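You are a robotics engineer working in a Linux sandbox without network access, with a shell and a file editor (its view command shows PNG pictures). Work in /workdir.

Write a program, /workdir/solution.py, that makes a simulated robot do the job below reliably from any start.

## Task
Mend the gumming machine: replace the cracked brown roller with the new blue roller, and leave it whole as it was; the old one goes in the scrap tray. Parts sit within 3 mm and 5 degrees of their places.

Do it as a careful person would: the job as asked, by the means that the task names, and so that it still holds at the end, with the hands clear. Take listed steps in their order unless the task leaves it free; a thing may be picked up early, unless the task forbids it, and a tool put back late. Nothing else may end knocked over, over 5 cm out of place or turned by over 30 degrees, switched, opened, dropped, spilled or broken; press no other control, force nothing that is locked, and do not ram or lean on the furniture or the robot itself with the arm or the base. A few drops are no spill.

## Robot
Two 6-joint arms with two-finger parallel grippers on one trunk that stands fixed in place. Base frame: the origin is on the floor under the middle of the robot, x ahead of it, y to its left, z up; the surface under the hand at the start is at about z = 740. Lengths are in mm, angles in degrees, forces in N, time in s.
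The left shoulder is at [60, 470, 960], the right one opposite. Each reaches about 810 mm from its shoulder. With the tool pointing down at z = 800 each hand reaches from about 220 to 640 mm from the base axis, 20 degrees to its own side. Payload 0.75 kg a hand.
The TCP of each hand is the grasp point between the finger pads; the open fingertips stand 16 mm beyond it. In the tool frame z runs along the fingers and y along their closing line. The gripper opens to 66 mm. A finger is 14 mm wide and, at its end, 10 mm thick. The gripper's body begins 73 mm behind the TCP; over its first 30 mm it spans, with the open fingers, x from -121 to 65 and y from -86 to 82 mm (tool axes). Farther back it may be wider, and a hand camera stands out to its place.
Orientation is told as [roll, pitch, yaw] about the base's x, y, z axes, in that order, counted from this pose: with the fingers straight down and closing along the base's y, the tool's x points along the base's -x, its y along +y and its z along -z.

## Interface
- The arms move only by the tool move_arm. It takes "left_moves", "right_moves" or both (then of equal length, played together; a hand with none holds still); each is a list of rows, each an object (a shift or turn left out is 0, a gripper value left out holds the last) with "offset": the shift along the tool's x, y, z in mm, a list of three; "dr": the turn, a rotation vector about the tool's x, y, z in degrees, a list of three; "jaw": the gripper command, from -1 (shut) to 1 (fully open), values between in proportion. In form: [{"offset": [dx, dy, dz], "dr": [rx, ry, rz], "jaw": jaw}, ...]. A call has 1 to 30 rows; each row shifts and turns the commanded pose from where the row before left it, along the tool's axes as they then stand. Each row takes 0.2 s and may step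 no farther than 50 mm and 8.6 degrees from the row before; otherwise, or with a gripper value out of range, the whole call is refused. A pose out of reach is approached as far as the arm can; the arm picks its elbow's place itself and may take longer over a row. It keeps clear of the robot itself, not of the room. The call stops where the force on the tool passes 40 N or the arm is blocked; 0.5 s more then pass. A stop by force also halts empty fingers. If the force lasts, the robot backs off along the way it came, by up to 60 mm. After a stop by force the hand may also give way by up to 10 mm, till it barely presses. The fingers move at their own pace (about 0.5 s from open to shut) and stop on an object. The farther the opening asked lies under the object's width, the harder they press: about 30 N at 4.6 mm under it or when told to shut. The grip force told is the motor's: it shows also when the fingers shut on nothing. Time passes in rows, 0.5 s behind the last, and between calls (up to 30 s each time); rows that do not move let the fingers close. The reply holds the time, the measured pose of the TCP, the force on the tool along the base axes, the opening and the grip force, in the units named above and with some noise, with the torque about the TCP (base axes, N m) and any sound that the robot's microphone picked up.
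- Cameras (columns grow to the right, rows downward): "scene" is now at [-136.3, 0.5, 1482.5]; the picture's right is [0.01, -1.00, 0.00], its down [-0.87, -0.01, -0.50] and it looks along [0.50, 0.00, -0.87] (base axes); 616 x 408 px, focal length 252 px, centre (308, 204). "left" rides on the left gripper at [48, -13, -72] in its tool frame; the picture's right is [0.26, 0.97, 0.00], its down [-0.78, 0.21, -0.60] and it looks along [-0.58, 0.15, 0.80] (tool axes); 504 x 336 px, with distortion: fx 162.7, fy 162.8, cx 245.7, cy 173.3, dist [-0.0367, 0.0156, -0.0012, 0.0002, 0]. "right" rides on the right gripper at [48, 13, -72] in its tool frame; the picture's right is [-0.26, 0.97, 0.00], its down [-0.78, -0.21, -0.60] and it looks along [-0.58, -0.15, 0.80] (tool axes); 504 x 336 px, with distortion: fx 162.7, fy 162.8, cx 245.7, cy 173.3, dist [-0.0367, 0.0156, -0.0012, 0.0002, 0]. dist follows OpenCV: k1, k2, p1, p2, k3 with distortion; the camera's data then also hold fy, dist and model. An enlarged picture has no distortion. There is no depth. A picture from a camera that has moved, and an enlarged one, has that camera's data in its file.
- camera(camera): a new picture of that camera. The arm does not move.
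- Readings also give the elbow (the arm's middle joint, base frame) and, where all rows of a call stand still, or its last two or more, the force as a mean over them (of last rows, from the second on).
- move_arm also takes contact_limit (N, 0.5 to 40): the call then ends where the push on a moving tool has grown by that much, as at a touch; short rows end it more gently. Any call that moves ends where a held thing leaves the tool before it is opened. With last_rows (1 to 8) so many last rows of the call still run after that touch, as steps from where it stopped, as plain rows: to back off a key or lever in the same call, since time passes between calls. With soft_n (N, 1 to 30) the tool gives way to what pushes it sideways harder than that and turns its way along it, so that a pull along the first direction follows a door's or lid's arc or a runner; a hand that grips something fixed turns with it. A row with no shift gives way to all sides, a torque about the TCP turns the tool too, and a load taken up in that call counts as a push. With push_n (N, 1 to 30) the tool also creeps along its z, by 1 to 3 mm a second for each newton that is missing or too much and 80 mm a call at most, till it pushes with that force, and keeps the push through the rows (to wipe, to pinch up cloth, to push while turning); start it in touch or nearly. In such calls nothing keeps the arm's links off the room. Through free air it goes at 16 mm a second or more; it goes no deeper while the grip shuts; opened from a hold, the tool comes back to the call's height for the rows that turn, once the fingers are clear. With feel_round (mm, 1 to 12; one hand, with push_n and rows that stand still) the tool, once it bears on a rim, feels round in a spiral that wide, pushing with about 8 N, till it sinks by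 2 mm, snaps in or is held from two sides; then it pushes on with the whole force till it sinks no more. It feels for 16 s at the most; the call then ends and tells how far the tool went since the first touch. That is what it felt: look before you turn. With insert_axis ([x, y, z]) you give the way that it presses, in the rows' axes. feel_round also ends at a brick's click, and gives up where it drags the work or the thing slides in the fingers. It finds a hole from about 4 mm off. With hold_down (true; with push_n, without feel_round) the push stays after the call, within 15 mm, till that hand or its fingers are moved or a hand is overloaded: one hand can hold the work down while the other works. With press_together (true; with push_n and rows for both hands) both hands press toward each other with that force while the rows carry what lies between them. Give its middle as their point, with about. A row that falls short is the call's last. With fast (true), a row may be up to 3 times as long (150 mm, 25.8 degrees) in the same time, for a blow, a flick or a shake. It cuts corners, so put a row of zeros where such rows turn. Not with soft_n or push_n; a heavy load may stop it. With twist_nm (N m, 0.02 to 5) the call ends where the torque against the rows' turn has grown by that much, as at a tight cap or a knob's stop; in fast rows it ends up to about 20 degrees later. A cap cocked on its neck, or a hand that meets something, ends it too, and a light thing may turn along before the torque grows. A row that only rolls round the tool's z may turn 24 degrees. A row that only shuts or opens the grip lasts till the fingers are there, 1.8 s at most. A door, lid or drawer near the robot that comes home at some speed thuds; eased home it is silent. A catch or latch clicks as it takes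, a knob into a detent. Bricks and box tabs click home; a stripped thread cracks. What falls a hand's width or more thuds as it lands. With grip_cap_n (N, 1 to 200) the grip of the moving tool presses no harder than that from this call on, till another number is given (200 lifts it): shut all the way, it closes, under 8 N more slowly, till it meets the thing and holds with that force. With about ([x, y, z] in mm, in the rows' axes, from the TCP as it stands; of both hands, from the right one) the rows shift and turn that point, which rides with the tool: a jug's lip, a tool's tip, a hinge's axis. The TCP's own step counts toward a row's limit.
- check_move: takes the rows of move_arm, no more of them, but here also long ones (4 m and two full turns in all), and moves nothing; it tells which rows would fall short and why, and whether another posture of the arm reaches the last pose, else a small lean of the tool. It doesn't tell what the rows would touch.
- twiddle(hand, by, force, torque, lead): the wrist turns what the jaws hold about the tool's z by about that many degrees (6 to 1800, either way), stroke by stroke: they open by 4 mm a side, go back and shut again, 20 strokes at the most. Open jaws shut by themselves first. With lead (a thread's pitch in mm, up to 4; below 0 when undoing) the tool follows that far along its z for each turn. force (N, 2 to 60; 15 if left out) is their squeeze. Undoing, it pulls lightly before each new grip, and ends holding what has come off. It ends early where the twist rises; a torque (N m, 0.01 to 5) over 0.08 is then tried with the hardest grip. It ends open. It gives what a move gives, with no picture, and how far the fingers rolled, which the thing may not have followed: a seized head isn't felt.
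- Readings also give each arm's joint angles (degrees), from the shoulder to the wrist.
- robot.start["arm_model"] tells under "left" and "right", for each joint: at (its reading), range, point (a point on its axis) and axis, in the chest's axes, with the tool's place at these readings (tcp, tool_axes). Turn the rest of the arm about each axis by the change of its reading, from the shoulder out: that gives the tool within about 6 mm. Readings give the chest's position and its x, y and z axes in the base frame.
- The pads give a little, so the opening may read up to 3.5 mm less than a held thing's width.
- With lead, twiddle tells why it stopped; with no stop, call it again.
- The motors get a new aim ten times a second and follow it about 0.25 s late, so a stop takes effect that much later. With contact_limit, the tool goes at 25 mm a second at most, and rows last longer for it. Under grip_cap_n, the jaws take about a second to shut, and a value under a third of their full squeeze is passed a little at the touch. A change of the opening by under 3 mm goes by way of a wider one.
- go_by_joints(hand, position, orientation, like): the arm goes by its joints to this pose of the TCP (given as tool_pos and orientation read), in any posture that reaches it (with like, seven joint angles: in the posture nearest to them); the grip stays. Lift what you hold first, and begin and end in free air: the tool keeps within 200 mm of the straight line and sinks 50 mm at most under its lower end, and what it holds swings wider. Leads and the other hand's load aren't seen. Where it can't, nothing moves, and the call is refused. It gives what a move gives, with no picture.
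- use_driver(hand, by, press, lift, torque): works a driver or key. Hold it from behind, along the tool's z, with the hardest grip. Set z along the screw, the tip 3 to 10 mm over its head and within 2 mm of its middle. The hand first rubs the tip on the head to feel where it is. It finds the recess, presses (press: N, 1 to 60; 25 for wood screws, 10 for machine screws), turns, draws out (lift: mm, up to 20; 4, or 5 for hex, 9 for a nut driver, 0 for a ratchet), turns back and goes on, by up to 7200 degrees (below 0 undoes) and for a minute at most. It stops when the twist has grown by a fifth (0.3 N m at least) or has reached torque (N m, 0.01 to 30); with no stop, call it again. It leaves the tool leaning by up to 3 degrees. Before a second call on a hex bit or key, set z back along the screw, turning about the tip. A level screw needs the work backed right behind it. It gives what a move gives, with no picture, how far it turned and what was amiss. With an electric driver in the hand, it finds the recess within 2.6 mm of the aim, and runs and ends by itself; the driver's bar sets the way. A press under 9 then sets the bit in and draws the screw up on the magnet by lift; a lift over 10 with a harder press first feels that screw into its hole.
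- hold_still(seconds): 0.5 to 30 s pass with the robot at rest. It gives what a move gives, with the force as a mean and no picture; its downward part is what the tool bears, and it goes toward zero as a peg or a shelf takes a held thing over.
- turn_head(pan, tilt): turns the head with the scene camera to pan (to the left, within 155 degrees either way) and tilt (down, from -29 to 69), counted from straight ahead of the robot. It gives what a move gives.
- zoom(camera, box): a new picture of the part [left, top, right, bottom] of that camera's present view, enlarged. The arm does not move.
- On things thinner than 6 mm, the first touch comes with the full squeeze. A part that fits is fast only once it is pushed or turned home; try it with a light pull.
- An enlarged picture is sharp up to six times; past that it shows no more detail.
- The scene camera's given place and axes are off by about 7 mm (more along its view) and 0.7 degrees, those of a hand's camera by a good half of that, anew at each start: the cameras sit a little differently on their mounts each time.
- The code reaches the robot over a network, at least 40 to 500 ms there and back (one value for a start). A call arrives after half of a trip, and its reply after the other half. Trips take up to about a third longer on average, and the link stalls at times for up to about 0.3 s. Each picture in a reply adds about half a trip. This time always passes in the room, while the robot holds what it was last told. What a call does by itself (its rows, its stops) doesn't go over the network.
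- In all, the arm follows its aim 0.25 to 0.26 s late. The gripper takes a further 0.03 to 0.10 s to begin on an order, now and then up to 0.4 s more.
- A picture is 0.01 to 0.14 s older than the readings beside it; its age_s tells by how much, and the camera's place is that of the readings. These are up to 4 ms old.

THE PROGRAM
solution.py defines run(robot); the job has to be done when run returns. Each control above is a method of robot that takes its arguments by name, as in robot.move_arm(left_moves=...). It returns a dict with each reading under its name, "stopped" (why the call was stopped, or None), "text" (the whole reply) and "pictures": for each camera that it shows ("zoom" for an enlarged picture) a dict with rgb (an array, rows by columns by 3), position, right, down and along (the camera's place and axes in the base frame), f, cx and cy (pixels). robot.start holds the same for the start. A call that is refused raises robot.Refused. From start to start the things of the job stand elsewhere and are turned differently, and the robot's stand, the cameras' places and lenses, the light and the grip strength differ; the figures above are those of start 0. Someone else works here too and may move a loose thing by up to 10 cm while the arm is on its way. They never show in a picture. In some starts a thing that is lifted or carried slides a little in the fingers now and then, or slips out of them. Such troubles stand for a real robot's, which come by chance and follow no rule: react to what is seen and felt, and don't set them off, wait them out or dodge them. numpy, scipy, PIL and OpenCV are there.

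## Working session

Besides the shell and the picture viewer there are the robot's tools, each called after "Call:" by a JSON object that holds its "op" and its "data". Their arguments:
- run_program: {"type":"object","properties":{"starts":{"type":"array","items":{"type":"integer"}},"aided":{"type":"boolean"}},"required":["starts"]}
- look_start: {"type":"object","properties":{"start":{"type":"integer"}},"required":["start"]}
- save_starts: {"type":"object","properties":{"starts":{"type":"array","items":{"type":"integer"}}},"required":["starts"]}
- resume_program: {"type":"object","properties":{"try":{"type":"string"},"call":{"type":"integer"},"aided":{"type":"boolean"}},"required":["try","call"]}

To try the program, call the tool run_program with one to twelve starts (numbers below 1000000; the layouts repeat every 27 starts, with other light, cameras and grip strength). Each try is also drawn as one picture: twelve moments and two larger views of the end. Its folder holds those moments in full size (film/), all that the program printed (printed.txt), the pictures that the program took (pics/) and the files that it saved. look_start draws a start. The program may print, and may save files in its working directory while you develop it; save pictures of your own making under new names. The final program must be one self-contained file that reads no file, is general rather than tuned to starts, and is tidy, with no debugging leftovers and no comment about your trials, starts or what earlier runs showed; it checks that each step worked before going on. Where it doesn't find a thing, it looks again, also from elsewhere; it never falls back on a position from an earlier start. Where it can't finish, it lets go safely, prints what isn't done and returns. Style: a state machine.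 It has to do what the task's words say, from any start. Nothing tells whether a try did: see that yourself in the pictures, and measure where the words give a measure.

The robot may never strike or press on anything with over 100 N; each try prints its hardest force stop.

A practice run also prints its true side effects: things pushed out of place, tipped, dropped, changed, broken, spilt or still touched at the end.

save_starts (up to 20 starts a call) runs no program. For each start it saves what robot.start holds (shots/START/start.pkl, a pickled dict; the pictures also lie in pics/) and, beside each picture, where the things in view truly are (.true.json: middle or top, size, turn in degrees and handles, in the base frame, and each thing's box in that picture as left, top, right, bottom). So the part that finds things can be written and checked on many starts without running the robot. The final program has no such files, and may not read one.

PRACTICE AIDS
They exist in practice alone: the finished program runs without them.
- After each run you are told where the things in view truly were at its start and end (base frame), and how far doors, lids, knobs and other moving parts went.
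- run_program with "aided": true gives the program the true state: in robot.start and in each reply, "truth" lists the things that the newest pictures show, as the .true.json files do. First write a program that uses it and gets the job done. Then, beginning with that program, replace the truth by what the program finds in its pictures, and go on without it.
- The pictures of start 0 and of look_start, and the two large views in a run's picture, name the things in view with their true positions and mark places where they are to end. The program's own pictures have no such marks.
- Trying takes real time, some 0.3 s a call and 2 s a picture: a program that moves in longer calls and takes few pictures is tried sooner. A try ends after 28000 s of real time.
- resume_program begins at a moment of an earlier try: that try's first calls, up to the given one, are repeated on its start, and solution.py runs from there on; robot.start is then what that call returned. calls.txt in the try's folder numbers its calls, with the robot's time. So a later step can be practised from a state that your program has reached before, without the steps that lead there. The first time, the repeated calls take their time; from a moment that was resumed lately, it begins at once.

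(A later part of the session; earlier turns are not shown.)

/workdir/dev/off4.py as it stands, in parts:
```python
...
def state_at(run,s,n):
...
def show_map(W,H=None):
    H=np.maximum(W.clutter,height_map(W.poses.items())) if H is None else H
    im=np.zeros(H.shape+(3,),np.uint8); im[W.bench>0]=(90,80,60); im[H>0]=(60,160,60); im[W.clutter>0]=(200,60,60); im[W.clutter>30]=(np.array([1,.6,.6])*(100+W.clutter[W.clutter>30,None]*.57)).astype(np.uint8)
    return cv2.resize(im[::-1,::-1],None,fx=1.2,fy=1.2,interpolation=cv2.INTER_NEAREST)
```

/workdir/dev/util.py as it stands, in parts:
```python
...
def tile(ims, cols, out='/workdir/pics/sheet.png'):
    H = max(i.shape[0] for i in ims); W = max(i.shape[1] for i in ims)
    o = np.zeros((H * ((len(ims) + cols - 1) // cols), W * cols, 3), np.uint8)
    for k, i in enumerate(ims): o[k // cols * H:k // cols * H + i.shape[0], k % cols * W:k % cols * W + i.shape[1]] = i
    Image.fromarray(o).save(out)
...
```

```bash
cd /workdir/dev; awk '$1>=337 && $1<=556' /workdir/runs/026_start113/log.txt | grep -vE "nudge|creep" | cut -c1-230 | head -90
```

```text
337   fit [136] steel roller sc 0.66 ste0.67/112 bra0.62/18 x [ 2.4 -0.5 -0.  -0.2  1.5] err[-8.1 -2.1  7.  -0.5] 0.3s
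337   fit [137] steel roller sc 0.64 ste0.65/98 bra0.41/19 x [-0.8  1.9  1.6 -5.  -3. ] err[-54.8   4.2  57.3  22.5] 0.3s
337   fit [138] steel roller sc 0.64 ste0.66/85 bra0.36/14 x [ 2.   1.5 -1.2  4.4  6.5] err[-51.6   4.8  54.2  19.7] 0.3s
337   fit [139] steel roller sc 0.72 ste0.74/91 bra0.56/24 x [-0.4 -1.   1.4 -8.2 -5.9] err[-54.7   2.6  56.4  -7.9] 0.3s
337   fit [140] steel roller sc 0.72 ste0.73/91 bra0.46/24 x [-3.9 -4.8  4.6  6.9  8.1] err[-59.1   3.1  60.8  -8.5] 0.4s
337   fit [141] steel roller sc 0.47 ste0.48/94 bra0.22/25 x [  0.9 -12.4  -0.5   9.9  13.2] err[-62.   -4.4  60.4 -15.9] 0.3s
337   fit [142] steel roller sc 0.71 ste0.73/90 bra0.45/22 x [ 0.9 -0.6 -0.7 -9.8 -6.8] err[-64.2   3.4  66.3  -8.8] 0.3s
337   fit [143] steel roller sc 0.35 ste0.36/105 bra0.25/25 x [ 3.5 -7.2 -2.1 -9.4 -6.3] err[-102.8   -0.2  106.9   -8.3] 0.3s
337   fit [144] steel roller sc 0.35 ste0.36/110 bra0.24/28 x [  4.3  -7.1  -2.7 -10.5  -7.3] err[-111.2    0.4  116.3   -9.3] 0.3s
337   fit [145] steel roller sc 0.68 ste0.69/115 bra0.62/20 x [ 2.6  1.3 -0.3 -2.3 -0.3] err[-7.2 -0.4  6.7 -2.3] 0.3s
337   fit [146] steel roller sc 0.65 ste0.66/98 bra0.44/18 x [ 0.2  0.5  0.7 -4.5 -2.4] err[-53.7   3.5  55.8  23.1] 0.3s
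337   fit [147] steel roller sc 0.62 ste0.64/85 bra0.33/14 x [ 1.7  2.1 -1.   3.6  5.8] err[-51.9   5.3  54.7  18.9] 0.3s
337   fit [148] steel roller sc 0.72 ste0.74/91 bra0.58/23 x [-0.4 -1.   1.3 -8.1 -5.8] err[-54.6   2.6  56.3  -7.8] 0.3s
337   fit [149] steel roller sc 0.74 ste0.75/91 bra0.54/24 x [-3.  -4.1  4.   7.2  8.1] err[-58.    3.   60.   -8.5] 0.3s
337   fit [150] steel roller sc 0.61 ste0.62/94 bra0.34/23 x [-6.  -5.5  5.7 14.5 18. ] err[-59.4   6.6  62.6 -11.5] 0.3s
337   fit [151] steel roller sc 0.70 ste0.72/91 bra0.46/23 x [ 0.8 -0.6 -0.6 -9.8 -6.9] err[-64.3   3.5  66.4  -8.9] 0.3s
337   fit [152] steel roller sc 0.34 ste0.35/134 bra0.22/26 x [ -7.   -8.8  -6.1  -3.6 -11. ] err[-113.1    2.4  102.9  -13. ] 0.3s
337   fit [153] steel roller sc 0.34 ste0.34/134 bra0.20/26 x [ -7.1 -10.6  -5.5  -3.6 -10.9] err[-123.     1.7  113.5  -12.8] 0.3s
337   fit [154] steel roller sc 0.68 ste0.69/111 bra0.64/20 x [ 0.1 -0.1  0.  -0.   0. ] err[-1.3 -1.7  0.  -0.2] 0.3s
337   fit [155] pipe sc 0.73 pip0.75/59 x [0. 0. 0.] err[-1.1 -0.4  0.  -0.1] 0.4s
337   fit [156] left cap sc 0.63 lef0.72/14 x [ 0. -0.  0.] err[-0.4 -0.7  0.  -0.1] 0.3s
337   fit [157] right cap sc 0.56 rig0.64/13 x [-0.  0. -0.] err[-1.2 -1.1  0.   0.1] 0.3s
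337   pose brown roller [  49.9 -250.3   22. ] -88.6 err[-1.1 -1.3  0.  -0.1]
337   pose blue roller [ 0.  1. 46.] -179.5 err[ 0. -0.  0.  0.]
337   pose tray [  56.5 -250.7    0. ] -88.9 err[-0.5 -1.7 -0.4]
337   pose rest [-53.2 333.4   0. ] -0.4 err[ -0.2   0.4 -10.    0.2]
337   pose steel roller [106.7  -3.7  15. ] -20.8 err[-1.3 -1.7  0.  -0.2]
337   pose pipe [-120.1  -35.4    9. ] 0.4 err[-1.1 -0.4  0.  -0.1]
337   pose left cap [-28.4 196.3  12. ] -29.7 err[-0.4 -0.7  0.  -0.1]
337   pose right cap [   8.8 -346.1   12. ] -0.4 err[-1.2 -1.1  0.   0.1]
337 CHOOSE 
337  move steel roller right cost 19.6 take [ 92.5 -40.4  21.3  69.2   5.7  14.9] put [  0.  -39.3  85.3  90.5   0.   16. ] 0.1s
337 REACH ('steel roller', 'right')
339   fit [158] machine sc 0.70 res0.74/15 mac0.71/92 blu0.67/36 x [ 0.2 -0.3  2.1  0.1 -0.7  0.3]  0.9s
343   fit [159] steel roller sc 0.85 ste0.81/50 mac0.94/33 blu0.86/14 bra0.61/3 x [ 0.3 -0.3  1.   0.1 -0.5  0.1  1.9  0.4  1.8 -0.   0. ] err[ 0.7 -2.   1.8 -0.2] 0.7s
345   fit [160] steel roller sc 0.82 ste0.85/47 mac0.83/25 blu0.81/12 x [-0.1 -0.   0.3  0.  -0.   0.  -0.4 -0.  -0.1  0.  -0. ] err[ 0.3 -1.9  1.7 -0.2] 0.7s
346   not slid steel roller [0. 0. 0.] err[ 0.3 -1.9  1.7 -0.2]
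347   fit [161] tray sc 0.69 tra0.71/60 x [0.  0.  0.1] err[-0.4 -1.7 -0.3] 0.1s
347   fit [162] rest sc 0.77 res0.78/152 x [ 0. -0.  0.] err[ -0.2   0.4 -10.    0.2] 0.2s
347   fit [163] pipe sc 0.71 pip0.73/59 x [-0.1 -0.  -0. ] err[-1.2 -0.4  0.  -0.1] 0.1s
347   fit [164] left cap sc 0.63 lef0.71/14 x [-0.  0.  0.] err[-0.4 -0.7  0.  -0.1] 0.1s
347   fit [165] right cap sc 0.50 rig0.57/13 x [-0.   0.1 -0. ] err[-1.2 -1.   0.   0.1] 0.1s
347 GRASP ('steel roller', 'right')
352 LIFT ('steel roller', 'right')
357 CARRY ('steel roller', 'right')
361   fit [166, 167] steel roller sc 0.67 ste0.41/118 mac0.71/414 res0.21/3 blu0.84/108 bra0.24/23 x [-0.5  0.7 -0.7 -0.3 -0.2  0.3 -0.   3.5  1.  -9.3  0.1] err[-0.6  4.8 15.4  0.4] 1.8s
361   fit [168, 169] steel roller sc 0.69 ste0.51/121 mac0.71/410 blu0.85/106 res0.22/4 bra0.03/21 x [-0.5  1.1 -0.7 -0.2 -0.4  0.2 -0.2  1.2 -2.8 -8.9 -0. ] err[-1.4  4.3 10.9  0.4] 1.8s
362   not slid steel roller [0. 0. 0.] err[-0.8  4.3 12.3  0.3]
362 ALIGN ('steel roller', 'right')
371   fit [170, 171] steel roller sc 0.68 ste0.40/121 mac0.73/374 blu0.81/107 bra0.15/23 x [ 0.   1.7 -0.1 -0.  -0.1 -0.2  0.1  2.3  0.6 -1.7  0.1] err[-0.1  7.6 12.9  0.1] 1.7s
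371   fit [172, 173] steel roller sc 0.69 ste0.42/122 mac0.74/374 blu0.81/107 bra0.27/23 x [ 0.2  1.2 -0.5 -0.2  0.4 -0.2  0.2  1.5  1.1 -2.5  0.1] err[ 0.6  7.6 11.9  0. ] 1.6s
371   fit [174, 175] steel roller sc 0.67 ste0.43/123 mac0.72/378 blu0.81/108 bra0.24/23 x [ 0.6  0.5  1.1  0.4  0.3 -0.2  0.1  1.4  2.1 -2.1  0.1] err[ 1.   4.3 16.6  0.1] 1.8s
371   fit [176, 177] steel roller sc 0.65 ste0.36/125 mac0.73/384 blu0.72/121 bra0.25/23 x [ 0.2 -0.2 -0.2 -0.   0.3 -0.   0.5  3.   4.8  0.5  0.5] err[ 1.6  3.8 16.4  0.5] 2.0s
380   fit [178, 179] steel roller sc 0.68 ste0.37/121 mac0.73/379 blu0.84/108 bra0.27/23 x [ 0.1 -0.1  0.   0.1  0.1 -0.3  0.1 -0.9  1.3 -0.2  0. ] err[-0.   5.5 14.9 -0. ] 1.7s
380   fit [180, 181] steel roller sc 0.68 ste0.38/120 mac0.73/381 blu0.84/107 bra0.29/23 x [ 0.3 -0.9 -0.2 -0.2  0.3 -0.1  0.1 -1.2  3.8  0.9 -0. ] err[ 0.6  3.1 16.8 -0.1] 1.7s
380   fit [182, 183] steel roller sc 0.68 ste0.37/121 mac0.73/377 blu0.84/107 bra0.27/23 x [ 0.1 -0.  -0.   0.1  0.1 -0.3  0.1 -0.8  1.1 -0.2  0. ] err[-0.   5.8 14.7  0. ] 2.0s
380   fit [184, 185] steel roller sc 0.69 ste0.40/119 mac0.74/382 blu0.84/107 bra0.28/23 x [ 0.2 -1.1 -0.1 -0.1  0.3 -0.   0.2 -1.2  4.1  1.  -0. ] err[ 0.9  0.9 17.2 -0.1] 1.9s
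387   fit [186, 187] steel roller sc 0.68 ste0.38/120 mac0.73/374 blu0.82/108 bra0.31/23 x [ 0.4  0.   0.  -0.1  0.  -0.1  0.1 -0.2  1.5  0.8 -0. ] err[ 1.1  3.7 18.2  0.2] 1.9s
387   fit [188, 189] steel roller sc 0.68 ste0.36/121 mac0.74/371 blu0.83/108 bra0.27/23 x [ 0.3  0.7  0.2 -0.4 -0.   0.1  0.1  0.2  1.6  1.1 -0. ] err[ 1.2  5.2 18.2  0.2] 1.8s
387   fit [190, 191] steel roller sc 0.68 ste0.39/120 mac0.73/374 blu0.82/108 bra0.30/23 x [ 0.4  0.1  0.1 -0.1  0.  -0.1  0.1 -0.2  1.6  0.8 -0. ] err[ 1.1  3.8 18.3  0.2] 1.7s
387   fit [192, 193] steel roller sc 0.68 ste0.36/119 mac0.74/379 blu0.83/107 bra0.26/23 x [ 0.3 -1.  -0.1  0.   0.1  0.   0.  -0.4  1.9  0.8 -0. ] err[ 1.3  1.2 18.6  0.2] 1.7s
395   fit [194, 195] steel roller sc 0.67 ste0.35/121 mac0.74/375 blu0.82/107 bra0.31/23 x [ 0.4  0.1  0.2 -0.2 -0.   0.1  0.   0.1  1.   0.6 -0. ] err[ 0.8  5.2 19.6 -0. ] 2.0s
395   fit [196, 197] steel roller sc 0.67 ste0.35/121 mac0.75/373 blu0.81/108 bra0.30/23 x [ 0.3  0.5  0.2 -0.3 -0.   0.2  0.1 -0.   2.1  1.  -0. ] err[ 1.   5.6 20.6  0. ] 1.8s
395   fit [198, 199] steel roller sc 0.67 ste0.35/121 mac0.74/375 blu0.82/107 bra0.31/23 x [ 0.4  0.1  0.2 -0.1  0.   0.1  0.  -0.   1.3  0.6 -0. ] err[ 0.9  5.  19.9 -0.1] 2.0s
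395   fit [200, 201] steel roller sc 0.66 ste0.37/126 mac0.74/372 blu0.72/121 bra0.25/23 x [ 0.2  0.3  0.1 -0.2 -0.   0.2  0.3  2.3  0.9  2.5  0.4] err[ 1.2  7.9 19.2  0.5] 2.0s
399   fit [202, 203] steel roller sc 0.66 ste0.33/123 mac0.74/378 blu0.74/121 bra0.27/23 x [ 0.   0.   0.  -0.1 -0.1  0.2  0.  -0.9  0.  -1.1  0. ] err[ 0.2  6.9 18.9  0.2] 2.0s
399   fit [204, 205] steel roller sc 0.68 ste0.34/120 mac0.75/385 blu0.82/107 bra0.24/22 x [ 0.4 -1.8 -0.1  0.3  0.4 -0.  -0.1 -2.7  3.6 -0.8 -0.4] err[ 0.9  2.1 22.5 -0.3] 1.9s
399   fit [206, 207] steel roller sc 0.65 ste0.32/126 mac0.74/377 blu0.73/120 bra0.24/23 x [ 0.2  0.3  0.2 -0.1  0.1  0.1  0.1  0.4  1.   0.9  0. ] err[ 0.5  8.4 20.   0.2] 1.9s
399   fit [208, 209] steel roller sc 0.68 ste0.33/114 mac0.75/384 blu0.82/107 bra0.20/22 x [ 0.2 -1.2 -0.   0.2  0.1  0.1 -0.  -3.5  3.8 -1.5 -0.5] err[ 0.7  1.2 22.9 -0.3] 2.0s
399 INSERT ('steel roller', 'right')
422   fit [210, 211] steel roller sc 0.69 ste0.36/118 mac0.75/375 blu0.85/107 bra0.29/22 x [ 0.   0.1  0.1 -0.   0.2  0.  -0.   0.3  0.7  0.1 -0.1] err[ 1.4  5.4 23.4  0. ] 2.0s
422   fit [212, 213] steel roller sc 0.70 ste0.40/121 mac0.75/374 blu0.86/106 bra0.27/23 x [-0.1  0.4  0.1 -0.2 -0.   0.2 -0.1  0.8 -2.5 -0.9 -0.1] err[ 1.   6.3 20.2  0.1] 1.8s
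422   fit [214, 215] steel roller sc 0.69 ste0.37/118 mac0.75/375 blu0.85/107 bra0.29/22 x [ 0.   0.2  0.1 -0.   0.2  0.  -0.   0.2  0.8  0.  -0.1] err[ 1.3  5.4 23.4  0. ] 1.7s
422   fit [216, 217] steel roller sc 0.67 ste0.37/125 mac0.75/380 blu0.76/119 bra0.26/24 x [ 0.1 -1.3 -0.2  0.2  0.2 -0.   0.2  3.4 -2.1  1.3  0.7] err[ 1.7  6.4 20.6  0.8] 1.7s
422 ALIGN ('steel roller', 'right')
430   fit [218, 219] steel roller sc 0.69 ste0.36/119 mac0.75/372 blu0.83/107 bra0.29/22 x [ 0.2 -0.2  0.2  0.3  0.3 -0.1  0.1 -0.5  2.4  0.6 -0. ] err[ 1.2  4.7 22.4  0.4] 1.9s
430   fit [220, 221] steel roller sc 0.69 ste0.34/121 mac0.76/374 blu0.84/107 bra0.20/23 x [ 0.3 -1.5 -0.1  0.4  0.3 -0.   0.1 -0.1  2.4  1.3 -0.1] err[ 1.3  3.7 22.3  0.4] 1.8s
430   fit [222, 223] steel roller sc 0.69 ste0.37/118 mac0.75/371 blu0.83/107 bra0.28/22 x [ 0.2 -0.2  0.2  0.3  0.3 -0.1  0.1 -0.5  2.4  0.6  0. ] err[ 1.2  4.7 22.4  0.4] 1.8s
430   fit [224, 225] steel roller sc 0.67 ste0.37/111 mac0.75/365 blu0.74/121 bra0.20/24 x [ 0.2 -1.  -0.1  0.3  0.2  0.   0.6  3.9  2.6  5.1  0.9] err[ 1.8  7.6 22.5  1.4] 1.8s
435   fit [226, 227] steel roller sc 0.68 ste0.33/118 mac0.75/364 blu0.83/107 bra0.25/22 x [-0.1 -0.1 -0.3  0.1  0.2 -0.1  0.1  0.1  1.   0.3  0. ] err[ 1.3  4.6 23.9  0.6] 1.9s
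435   fit [228, 229] steel roller sc 0.67 ste0.34/124 mac0.76/366 blu0.74/120 bra0.22/24 x [ 0.  -1.4 -0.4  0.3  0.3 -0.1  0.2  2.1 -0.1  1.7  0.2] err[ 1.6  5.1 22.9  0.8] 1.9s
435   fit [230, 231] steel roller sc 0.68 ste0.34/118 mac0.75/364 blu0.83/107 bra0.26/22 x [-0.1 -0.1 -0.3  0.1  0.2 -0.1  0.1  0.2  1.4  0.6  0. ] err[ 1.3  4.8 24.4  0.6] 1.9s
435   fit [232, 233] steel roller sc 0.67 ste0.34/112 mac0.75/357 blu0.74/121 bra0.18/25 x [ 0.1 -1.1 -0.3  0.2  0.2 -0.1  0.6  4.8 -0.5  3.8  0.9] err[ 2.1  7.5 22.4  1.6] 1.9s
435 INSERT ('steel roller', 'right')
457   fit [234, 235] steel roller sc 0.68 ste0.33/113 mac0.75/374 blu0.81/108 bra0.22/22 x [ 0.1 -0.1  0.   0.1  0.  -0.1  0.  -2.4  1.5 -0.8 -0.1] err[ 1.5  3.3 20.1 -0.1] 1.7s
457   fit [236, 237] steel roller sc 0.68 ste0.33/112 mac0.75/374 blu0.82/107 bra0.22/22 x [ 0.1 -0.1 -0.1  0.1 -0.  -0.1  0.  -2.6  1.8 -0.8 -0.1] err[ 1.5  3.1 20.3 -0.1] 1.8s
457   fit [238, 239] steel roller sc 0.68 ste0.35/114 mac0.75/373 blu0.81/108 bra0.27/22 x [ 0.1  0.1  0.   0.1  0.  -0.1 -0.  -2.   1.4 -0.5 -0. ] err[ 1.5  3.9 20.  -0.1] 1.9s
457   fit [240, 241] steel roller sc 0.66 ste0.33/120 mac0.75/377 blu0.73/121 bra0.24/22 x [ 0.1 -1.2 -0.1  0.2  0.1 -0.1  0.4  0.6 -0.4  1.   0.5] err[ 2.   4.6 18.3  0.4] 1.9s
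457 ALIGN ('steel roller', 'right')
466   fit [242, 243] steel roller sc 0.69 ste0.34/116 mac0.76/356 blu0.83/108 bra0.31/22 x [ 0.2  0.   0.1 -0.   0.1 -0.1  0.   0.1  1.2  0.2 -0. ] err[ 1.   4.5 21.3 -0.2] 2.0s
```

```bash
cd /workdir/dev; python fs.py 26 113 2 1.0 166-169 202-203; cat fs.py | head -30
```

```text
import sys,glob,cv2,numpy as np
from util import tile
run,start,cols,scale=int(sys.argv[1]),sys.argv[2],int(sys.argv[3]),float(sys.argv[4])
d=f'/workdir/runs/{run:03d}_start{start}'; ims=[]
for a in sys.argv[5:]:
    if a[0]=='p': fs=glob.glob(f'{d}/pics/{int(a[1:]):03d}_*.png')
    elif '-' in a: fs=[f'{d}/fit{i:03d}.jpg' for i in range(int(a.split('-')[0]),int(a.split('-')[1])+1)]
    else: fs=[f'{d}/fit{int(a):03d}.jpg']
    for f in fs:
        im=cv2.imread(f)
        if im is None: continue
        im=cv2.resize(im[...,::-1],(int(504*scale),int(334*scale)),interpolation=cv2.INTER_AREA if scale<1 else cv2.INTER_CUBIC)
        cv2.putText(im,f.split('/')[-1][:6],(4,im.shape[0]-5),0,.45,(0,255,255),1); ims.append(im)
tile(ims,cols)
```

View /workdir/pics/sheet.png

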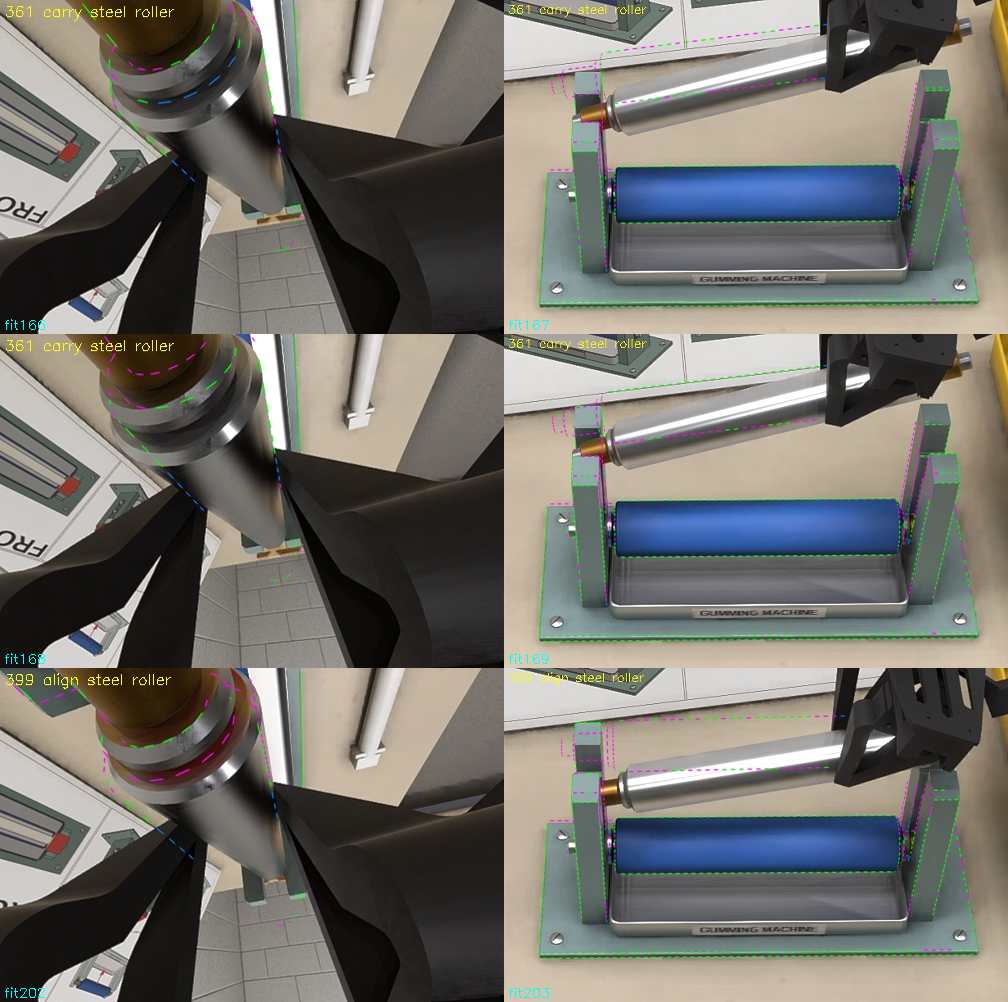

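```bash
cd /workdir/dev; sed -i 's/lift (\\S+)/lift ([-0-9.]+)/' a70.py; python - <<'E'
s=open('a70.py').read()
s=s.replace(r"creep \[(.*?)\] miss \[(.*?)\] lift ([-0-9.]+)",r"creep \[(.*?)\] miss \[(.*?)\] lift ([-0-9.]+)").replace("(\\S+)',l)\n        if m:\n            p","(\\S+)',l)\n        if m:\n            p")
open('a70.py','w').write(s)
E
python a70.py 2>&1 | tail -30
cat > a71.py <<'E'
import glob,re,numpy as np
np.set_printoptions(precision=1,suppress=True,linewidth=200)
rows=[]
for d in sorted(glob.glob('/workdir/runs/0[12][0-9]_start*')):
    run=int(d.split('/')[-1][:3])
    if run<15: continue
    try: L=open(d+'/log.txt').read().split('\n')
    except: continue
    poses={}; cur=None; st=None
    for l in L:
        m=re.match(r'(\d+)   pose ([a-z ]+) \[(.*?)\]',l)
        if m: poses[m[2]]=np.array(m[3].split(),float)
        m=re.match(r'(\d+)  move (\w+ roller) (\w+) cost (\S+) take \[(.*?)\] put \[(.*?)\]',l)
        if m and m[2] in poses:
            t=np.array(m[5].split(),float); cur=[run,d.split('start')[-1],m[1],m[2][:2],np.linalg.norm((t[:3]-poses[m[2]])[:2]),t[2]-poses[m[2]][2],np.hypot(*t[4:])]; got=False
        m=re.match(r'\d+ ([A-Z]+)',l)
        if m: st=m[1]
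        m=re.match(r'\d+   fit \[.*?\] (\w+ roller) sc (\S+) (\S+) .* x \[(.*?)\] err\[(.*?)\]',l)
        if m and cur and st=='CARRY' and not got and m[1][:2]==cur[3]:
            got=True; rows.append((*cur,m[3],np.array(m[4].split(),float)[6:],np.array(m[5].split(),float)))
for k in ('st','bl','br'):
    R=[r for r in rows if r[3]==k]
    for lo,hi in ((0,7),(7,18),(18,33),(33,47),(47,80)):
        S=[r for r in R if lo<=r[4]<hi]
        if S: print(k,lo,hi,len(S),'tilt',np.array([r[8][3] for r in S])[:40],'\n    zerr',np.array([r[9][2] for r in S])[:40])
E
python a71.py
```

```text
Traceback (most recent call last):
  File "/workdir/dev/a70.py", line 17, in <module>
    if m and st and not rel: last=np.array(m[1].split(),float),np.array(m[2].split(),float),float(m[3])
                                                               ~~~~~~~~^^^^^^^^^^^^^^^^^^^^
ValueError: could not convert string to float: '0.2]'
st 0 7 140 tilt [ 0.4  0.5 -0.9  0.4 -0.5  0.  -0.5 -0.2  0.5 -4.5  0.7 -0.6  0.6 -0.7  0.2  0.1  0.6  0.2 -0.5 -0.2  3.6 -0.1  0.7  0.3  0.3  0.2  0.6 -0.1  0.2  0.   0.  -0.2  0.3  0.2 -0.3  0.7  0.3  0.4  0.6
  0.8] 
    zerr [-0.1  0.4  0.8 -1.4  0.   0.4  0.5  2.3  0.5 -0.8  1.5  2.8  0.6  0.9  1.3  0.2  0.5  0.9  1.   0.7 -0.1  2.4  0.1  0.5  0.6 -0.2  0.2  1.7  0.9 -0.5  0.4 -0.2  4.3 -0.6  0.9  1.6  3.2 -0.3 -0.2
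  0.5]
st 7 18 18 tilt [ 0.9 -0.2  0.7 -0.3  1.5  0.3  0.6  4.3  0.4 -0.  -0.1  4.9 -1.1  1.9  0.2  0.6  0.7  0.5] 
    zerr [ 1.5  0.8  0.6  4.3  0.4  0.8  0.1  1.4  1.7  0.2  0.4  1.5 13.   0.7  0.6  1.7  0.6  1. ]
st 18 33 11 tilt [ 0.8 -0.  -0.9  1.1  0.4  2.9  4.8  2.3  0.3  0.8  0. ] 
    zerr [ 0.   0.6  0.5  1.1  0.6 -1.3  0.2  1.4  0.8 -0.8 -0.1]
st 33 47 2 tilt [ 1.5 -9.3] 
    zerr [ 0.7 15.4]
bl 0 7 20 tilt [ 0.9  0.2  0.8  0.4  0.2 -0.6  0.1  0.7  0.8  0.   0.7  0.6  0.5  0.6  0.5  0.5  0.1  0.3  0.5 -0.1] 
    zerr [-2.1  0.5  0.8  0.1  1.5  0.4  0.7  0.1 -0.9  0.9  0.6  0.9  0.5  0.3  0.7  0.6 -0.1  0.1  1.1  0.7]
bl 7 18 45 tilt [ 0.2 -0.2 -0.5 -0.2  0.2  0.5  0.1  1.6 -0.3  0.3  0.6  1.   1.4  0.1 -0.2  0.5  0.2  0.2  0.8  0.3  1.1 -0.3  0.1  0.2  0.2  0.3  0.8 -0.1  0.4 -0.   2.4  1.2  0.4  0.   0.1  0.1  0.3  0.3 -0.1
 -0.6] 
    zerr [ 0.8  1.3  0.1  1.8  1.2  0.4  1.5  1.1  2.3  0.4  1.2  0.4  1.6  1.4  0.9  1.5  0.1  0.8  1.2  0.7  0.3  0.7  0.1  0.8  0.2  1.4  0.7  0.9  0.1  0.9  6.3  0.7  0.4  0.8  0.3  0.6 -1.2  0.2  2.3
  1.4]
bl 18 33 32 tilt [-0.1  0.3 -0.4 -0.1 -0.  -0.3 -0.1  0.3 -0.1 -0.3 -0.2  0.4 -0.3  3.7 -0.3 -0.2  0.1 -0.8  0.   0.2 -0.2  0.1 -0.4  0.2  0.   0.  -0.  -0.3  0.5 -0.2  0.  -0.7] 
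    zerr [ 0.4  0.6  1.7 -0.2  0.5  0.7  1.5 -0.2  1.3  0.   0.9  1.2  1.3  1.4  1.2  2.   0.2  0.4  0.9 -1.   2.   0.8  1.6  1.5  1.6  0.8  2.   0.   1.2  1.5  1.1  1.2]
bl 33 47 6 tilt [-0.3 -0.5  0.8  0.6  0.3  0.2] 
    zerr [0.6 0.5 1.6 1.2 1.2 0.3]
bl 47 80 1 tilt [-0.5] 
    zerr [-0.8]
br 0 7 72 tilt [-0.1 -0.3 -0.5  0.2  0.3  7.6  0.4  0.7  0.1 -0.1 -0.3 -0.3 -0.3 -0.3  0.3 -0.  -0.1  2.   3.1  0.   0.7 -0.4 -0.4  1.3 -0.5 -0.1  0.3  0.2 -0.1  0.6  0.7 -0.4 -0.2 -0.5 -0.6 -0.5  3.5 -0.2 -0.5
  0.5] 
    zerr [-2.2 -4.2 -3.4 -2.9 -2.2 -2.  -1.9 -2.2 -3.  -2.6 -2.1 -2.7 -0.6 -2.  -0.9 -2.4 -2.7 -2.  -2.5 -4.6 -2.1 -2.4 -1.9 -3.8 -3.9 -2.  -1.6 -2.2 -2.6 -1.3 -3.4 -3.5 -2.6 -2.5 -3.1 -3.  -1.8 -2.9 -2.6
 -4.9]
br 7 18 14 tilt [ 2.   0.  -1.1 -0.6  0.5  0.2 -0.3  0.1  0.7 -0.  -0.5 -1.1  0.9  0.7] 
    zerr [-1.6 -1.   1.  -2.2 -0.6 -0.5 -2.  -2.1 -0.8  1.1 -3.4 -1.  -0.4 -2.4]
br 18 33 4 tilt [ 0.8 -0.7  0.2  0.8] 
    zerr [ 0.5  0.8  0.9 -1.7]
br 33 47 1 tilt [0.2] 
    zerr [-1.8]
```

```bash
cd /workdir/dev; awk '$1>=183 && $1<=190' /workdir/runs/026_start123/log.txt | grep -E "steel|[A-Z]{4}" | cut -c1-200 | awk '{ if ($2=="fit") { split($0,a," sc "); split(a[2],b," "); if (b[1]+0>0.45) print } else print }' | head -50; echo; awk '$1>=324 && $1<=333' /workdir/runs/026_start123/log.txt | grep -E "steel|[A-Z]{4}" | cut -c1-200 | awk '{ if ($2=="fit") { split($0,a," sc "); split(a[2],b," "); if (b[1]+0>0.45) print } else print }' | head -40
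```

```text
183 HEARD thud
186   fit [91] steel roller sc 0.59 ste0.61/61 bra0.00/13 x [ 3.   2.8  1.1 -0.2 -0.4] err[ 249.2 -214.4  702.1   -0.1] 0.3s
186   fit [94] steel roller sc 0.61 ste0.62/112 bra0.00/22 x [ 5.3  6.5 -2.8  1.7  0.9] err[ 216.4 -199.9  746.2    1.2] 0.3s
186   fit [97] steel roller sc 0.65 ste0.66/104 bra0.00/15 x [ 5.5  3.9 -2.  -0.3 -0.5] err[ 238.6 -209.2  717.    -0.2] 0.3s
188   fit [117] steel roller sc 0.47 ste0.47/135 bra0.16/28 x [ 6.7  2.4  3.2 -2.8 11.4] err[ 213.3 -253.   750.6  -27.4] 0.3s
188   fit [124] steel roller sc 0.50 ste0.51/134 bra0.17/26 x [-10.6  -7.7  -6.1  -2.7  12.9] err[ 191.4 -251.8  747.5  -25.6] 0.4s
188   fit [126] steel roller sc 0.46 ste0.47/125 bra0.00/23 x [ 0.8 -0.   0.1 -0.   0.2] err[ 218.2 -271.7  710.6    0.1] 0.8s
188   fit [127] steel roller sc 0.46 ste0.47/125 bra0.00/23 x [ 0.8 -0.   0.1 -0.   0.2] err[ 218.2 -271.7  710.6    0.1] 0.4s
188   fit [128] steel roller sc 0.46 ste0.47/125 bra0.00/23 x [ 0.8 -0.   0.1 -0.   0.2] err[ 218.2 -271.7  710.6    0.1] 0.5s
188   fit [129] steel roller sc 0.46 ste0.47/125 bra0.00/23 x [ 0.8 -0.   0.1 -0.   0.2] err[ 218.2 -271.7  710.6    0.1] 0.3s
188   pose steel roller [-82.6 -41.8  68.5] -25.9 err[ 191.4 -251.8  747.5  -25.6]
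188 CHOOSE 
188 REACH ('brown roller', 'right')

327 SURVEY 
331   fit [537] steel roller sc 0.46 ste0.47/97 bra0.00/21 x [-9.6 10.8 -8.6  2.7  2.5] err[ 191.  -198.3  747.    28.4] 0.3s
333   fit [562] steel roller sc 0.79 ste0.83/45 x [-8.5 10.3 -4.2  0.7  0.2] err[ 285.8 -212.7  696.8    0.5] 0.3s
333   fit [571] steel roller sc 0.77 ste0.81/39 x [-8.8  4.5 -3.9  0.3 -0.1] err[ 285.5 -218.5  697.1    0.2] 0.3s
333   pose steel roller [-2.3 -0.2 35.3] -0.1 err[ 271.7 -210.2  714.3    0.2]
333 CHOOSE 
333  move steel roller right cost 21.8 take [ -2.4  10.   40.9 -90.1   0.   -8. ] put [-169.9  199.9   20.7   90.    -0.     8. ] 5.2s
333 REACH ('steel roller', 'right')
```

```bash
cd /workdir/dev; python - <<'E'
s=open('a70.py').read()
s=s.replace(r"miss \[(.*?)\] lift", r"miss \[([^\]]*)\] lift").replace(r"creep \[(.*?)\]", r"creep \[([^\]]*)\]").replace(r"put \[(.*?)\]",r"put \[([^\]]*)\]")
open('a70.py','w').write(s)
E
python a70.py 2>&1 | tail -30
```

```text
Traceback (most recent call last):
  File "/workdir/dev/a70.py", line 21, in <module>
    if last[0][2]<(19 if st[0]=='s' else 22): rows.append((np.linalg.norm((p-last[0])[:2]),run,d.split('start')[-1],m[1],st[:2],side[0],last[0],(p-last[0])[:2],'miss',last[1],'lean',put[3:]))
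       ~~~~^^^
TypeError: 'NoneType' object is not subscriptable
```

```bash
cd /workdir/dev; sed -i 's/if last\[0\]\[2\]<(19/if last is not None and last[0][2]<(19/' a70.py; python a70.py 2>&1 | tail -30; awk '$1>=331 && $1<=334' /workdir/runs/026_start123/log.txt | grep -E "steel" | cut -c1-160 | tail -14
```

```text
28 [267.   10.8  10.4   9.9   9.5   9.4   9.2   9.    9.    8.8   8.8   8.7   8.7   8.7   8.5   8.5   8.2   8.    7.9   5.1   3.3   3.    1.6   1.5   1.    0.9   0.6   0.4]
267 26 123 188 st r [-167.8  211.2   14.3] [  85.2 -253. ] miss [ 2.4  1.2  3.1  0.6 -0.7 -0.7] lean [90.  -0.2 36.2]
11 24 108 288 bl l [-149.8  164.7   17.9] [10.8  0.5] miss [ 0.2 -0.2  3.  -0.4  0.2 -0.1] lean [-90.   -0.1 -16. ]
10 24 87 193 st l [-170.5  210.5   14.7] [10.3  1.4] miss [-0.3  0.5  3.   0.4 -0.3  0.1] lean [-90.   0.   0.]
10 25 111 180 st r [-138.7   30.3   14.5] [-9.9  0.4] miss [ 1.2  0.2  2.9  0.6  0.2 -0. ] lean [80.   1.3  7.9]
10 24 81 295 bl l [-128.7  194.1   17.9] [ 9.5 -0.3] miss [ 1.2 -0.9  2.9 -0.7  0.1 -0.2] lean [-100.    -2.8  -15.7]
9 24 69 177 st r [ -10.6 -344.4   17.4] [-1.  -9.3] miss [-0.5  0.7  2.9 -0.4  0.6  0.1] lean [10.  0.  0.]
9 26 119 178 st r [-99.1  -0.9  15.8] [-9.2 -0.9] miss [ 1.  -0.8  3.1  0.3  0.5  0.1] lean [90.  0.  8.]
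9 25 98 184 st r [-99.6 -14.6  15.8] [-8.8 -2. ] miss [ 0.4  0.5  3.   0.2 -0.4 -0.1] lean [90.   0.1  8. ]
9 25 125 183 st r [-99.8 -15.4  15.8] [ 8.9 -1. ] miss [ 0.2 -0.4  3.   0.1 -0.3 -0. ] lean [90.   0.1  8. ]
9 24 72 192 st r [-99.3   0.4  15.6] [-8.8 -0.7] miss [ 0.7  0.3  2.9 -0.1  0.5  0. ] lean [90.   0.2 16. ]
9 26 124 188 st r [-98.9  45.6  14.4] [-8.6 -1.9] miss [ 1.3  0.3  2.9  0.7  0.4 -0.3] lean [90. -0.  8.]
9 24 67 185 st r [-139.9  -14.7   14.9] [ 8.6 -1.5] miss [-0.   0.4  2.9 -0.1  0.  -0.1] lean [90.  0.  0.]
333   fit [572] steel roller sc 0.35 ste0.35/128 bra0.00/19 x [-10.1  -2.3  -3.7  -3.   -3.1] err[ 247.2 -216.6  744.6   23.3] 0.3s
333   fit [573] steel roller sc 0.37 ste0.37/123 bra0.00/21 x [-1.5  8.3 -1.  -3.2 -2.6] err[ 252.6 -204.3  750.5   11.6] 0.3s
333   fit [574] steel roller sc 0.35 ste0.36/101 bra0.00/17 x [-8.7 13.1 -4.5  0.8  0.3] err[ 247.3 -198.8  744.5    0.6] 0.3s
333   fit [575] steel roller sc 0.17 ste0.17/115 bra0.00/21 x [ -0.9 -16.4  -1.8  -6.2   4.2] err[ 251.4 -227.4  752.    -9.2] 0.3s
333   fit [576] steel roller sc 0.16 ste0.16/138 bra0.00/28 x [  1.  -20.2  -2.6  -6.3   5.4] err[ 248.6 -229.2  756.6  -19.5] 0.3s
333   fit [577] steel roller sc 0.45 ste0.46/94 bra0.00/5 x [-8.2  7.5 -4.9  2.2  1.4] err[ 265.4 -209.5  722.1    1.7] 0.3s
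333   fit [578] steel roller sc 0.37 ste0.38/118 bra0.00/22 x [-2.4 -1.8 -0.8 -1.1 -1.2] err[ 231.4 -207.2  776.2   -0.9] 0.3s
333   fit [579] steel roller sc 0.43 ste0.44/85 x [ 0.3 -5.6  0.8 -0.4 -0.4] err[ 274.3 -215.6  758.8   -0.4] 0.3s
333   fit [580] steel roller sc 0.44 ste0.45/88 x [-0.5 -1.3  0.  -0.  -0. ] err[ 271.7 -210.2  714.3    0.2] 0.3s
333   fit [581] steel roller sc 0.44 ste0.45/86 x [-0.5 -1.4  0.  -0.  -0. ] err[ 271.7 -210.3  714.3    0.2] 0.3s
333   fit [582] steel roller sc 0.44 ste0.45/88 x [-0.5 -1.3  0.  -0.  -0. ] err[ 271.7 -210.2  714.3    0.2] 0.3s
333   pose steel roller [-2.3 -0.2 35.3] -0.1 err[ 271.7 -210.2  714.3    0.2]
333  move steel roller right cost 21.8 take [ -2.4  10.   40.9 -90.1   0.   -8. ] put [-169.9  199.9   20.7   90.    -0.     8. ] 5.2s
333 REACH ('steel roller', 'right')
```

```bash
cd /workdir/dev; grep -E " move " /workdir/runs/026_start123/log.txt | head -6 | cut -c1-200; cat a69.py; cat > a72.py <<'E'
exec(open('/workdir/dev/off4.py').read())
from util import tile
ims=[]
for n in (18,124):
    D,W=state_at(26,123,n); ims.append(show_map(W))
    if n==124: ims.append(cv2.resize(np.clip(D['wide'].rgb*[200,185,165],0,255).astype(np.uint8),(768,396)))
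tile(ims,1)
E
python a72.py
```

```text
18  move left cap right cost 2.3 take [  0.  106.9 152.2  89.7  -0.    8. ] put [-111.6  -14.1   30.2  150.    -6.9    4. ] 7.1s
55  move right cap right cost 2.6 take [   0.  -105.7  152.8  -90.3   -0.   -16. ] put [-109.7 -105.6   30.8  -60.     8.   -13.8] 7.9s
88  move pipe right cost 7.0 take [  0.   -9.  122.2  89.7   0.    0. ] put [  11.  -330.    18.2   -0.     0.     0. ] 7.0s
124  move steel roller right cost 37.3 take [  0.  -22.6  85.4 -90.3  -0.  -37. ] put [-146.2  337.3   21.4   80.     5.8   36.4] 5.6s
161  move steel roller right cost 19.6 take [-123.6 -275.7  188.7   78.7    6.7   37.6] put [-170.1  234.1   19.7   90.    -0.2   36.2] 5.9s
188  move brown roller right cost 3.4 take [  0.   -1.9  51.7 -90.3  -0.   -8. ] put [ -16.8 -222.1   27.7  176.7   -8.     0.4] 0.2s
"whole-job planning from the first survey"
exec(open('a48.py').read().split("if __name__")[0])
import sys,time
runs=[(25,k) for k in (109,110,111,112,113,114,115,116,117,118,125)]+[(23,k) for k in (65,66)]+[(24,k) for k in (67,68,69,70,72,73,108)]
for run,s in runs[int(sys.argv[1])::2]:
    D,W=state_at(run,s,first_survey(run,s)); W.bench=None; W.map_bench(D['wide']); M=inv(W.poses['machine']); booked={}; out=[]
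    for k in range(16):
        task=W.next_part()
        if task is None: break
        over=[o for o in PARTS if W.covers(o,task)]; name=max(over,key=lambda o:round(W.poses[o][2,3]/10),default=task)
        m=plan(W,name,name==task and not over,booked)
        if not m: out.append('NONE '+name); break
        W.poses[m.name]=rod_pose(m.place[:3,3],m.place[:3,1]) if kind_of(m.name)=='roller' else m.place
        p=(M@m.place)[:2,3]
        out.append('%s%s %.0f'%(''.join(w[:2] for w in m.name.split()[:1]),m.hand.side[0].upper(),m.cost)+('' if W.done(m.name) else '(%d,%d)'%tuple(p))+('*' if m.opening<PARTS[m.name].width+15 else ''))
    print(s,len(out),' | '.join(out),flush=True)
```

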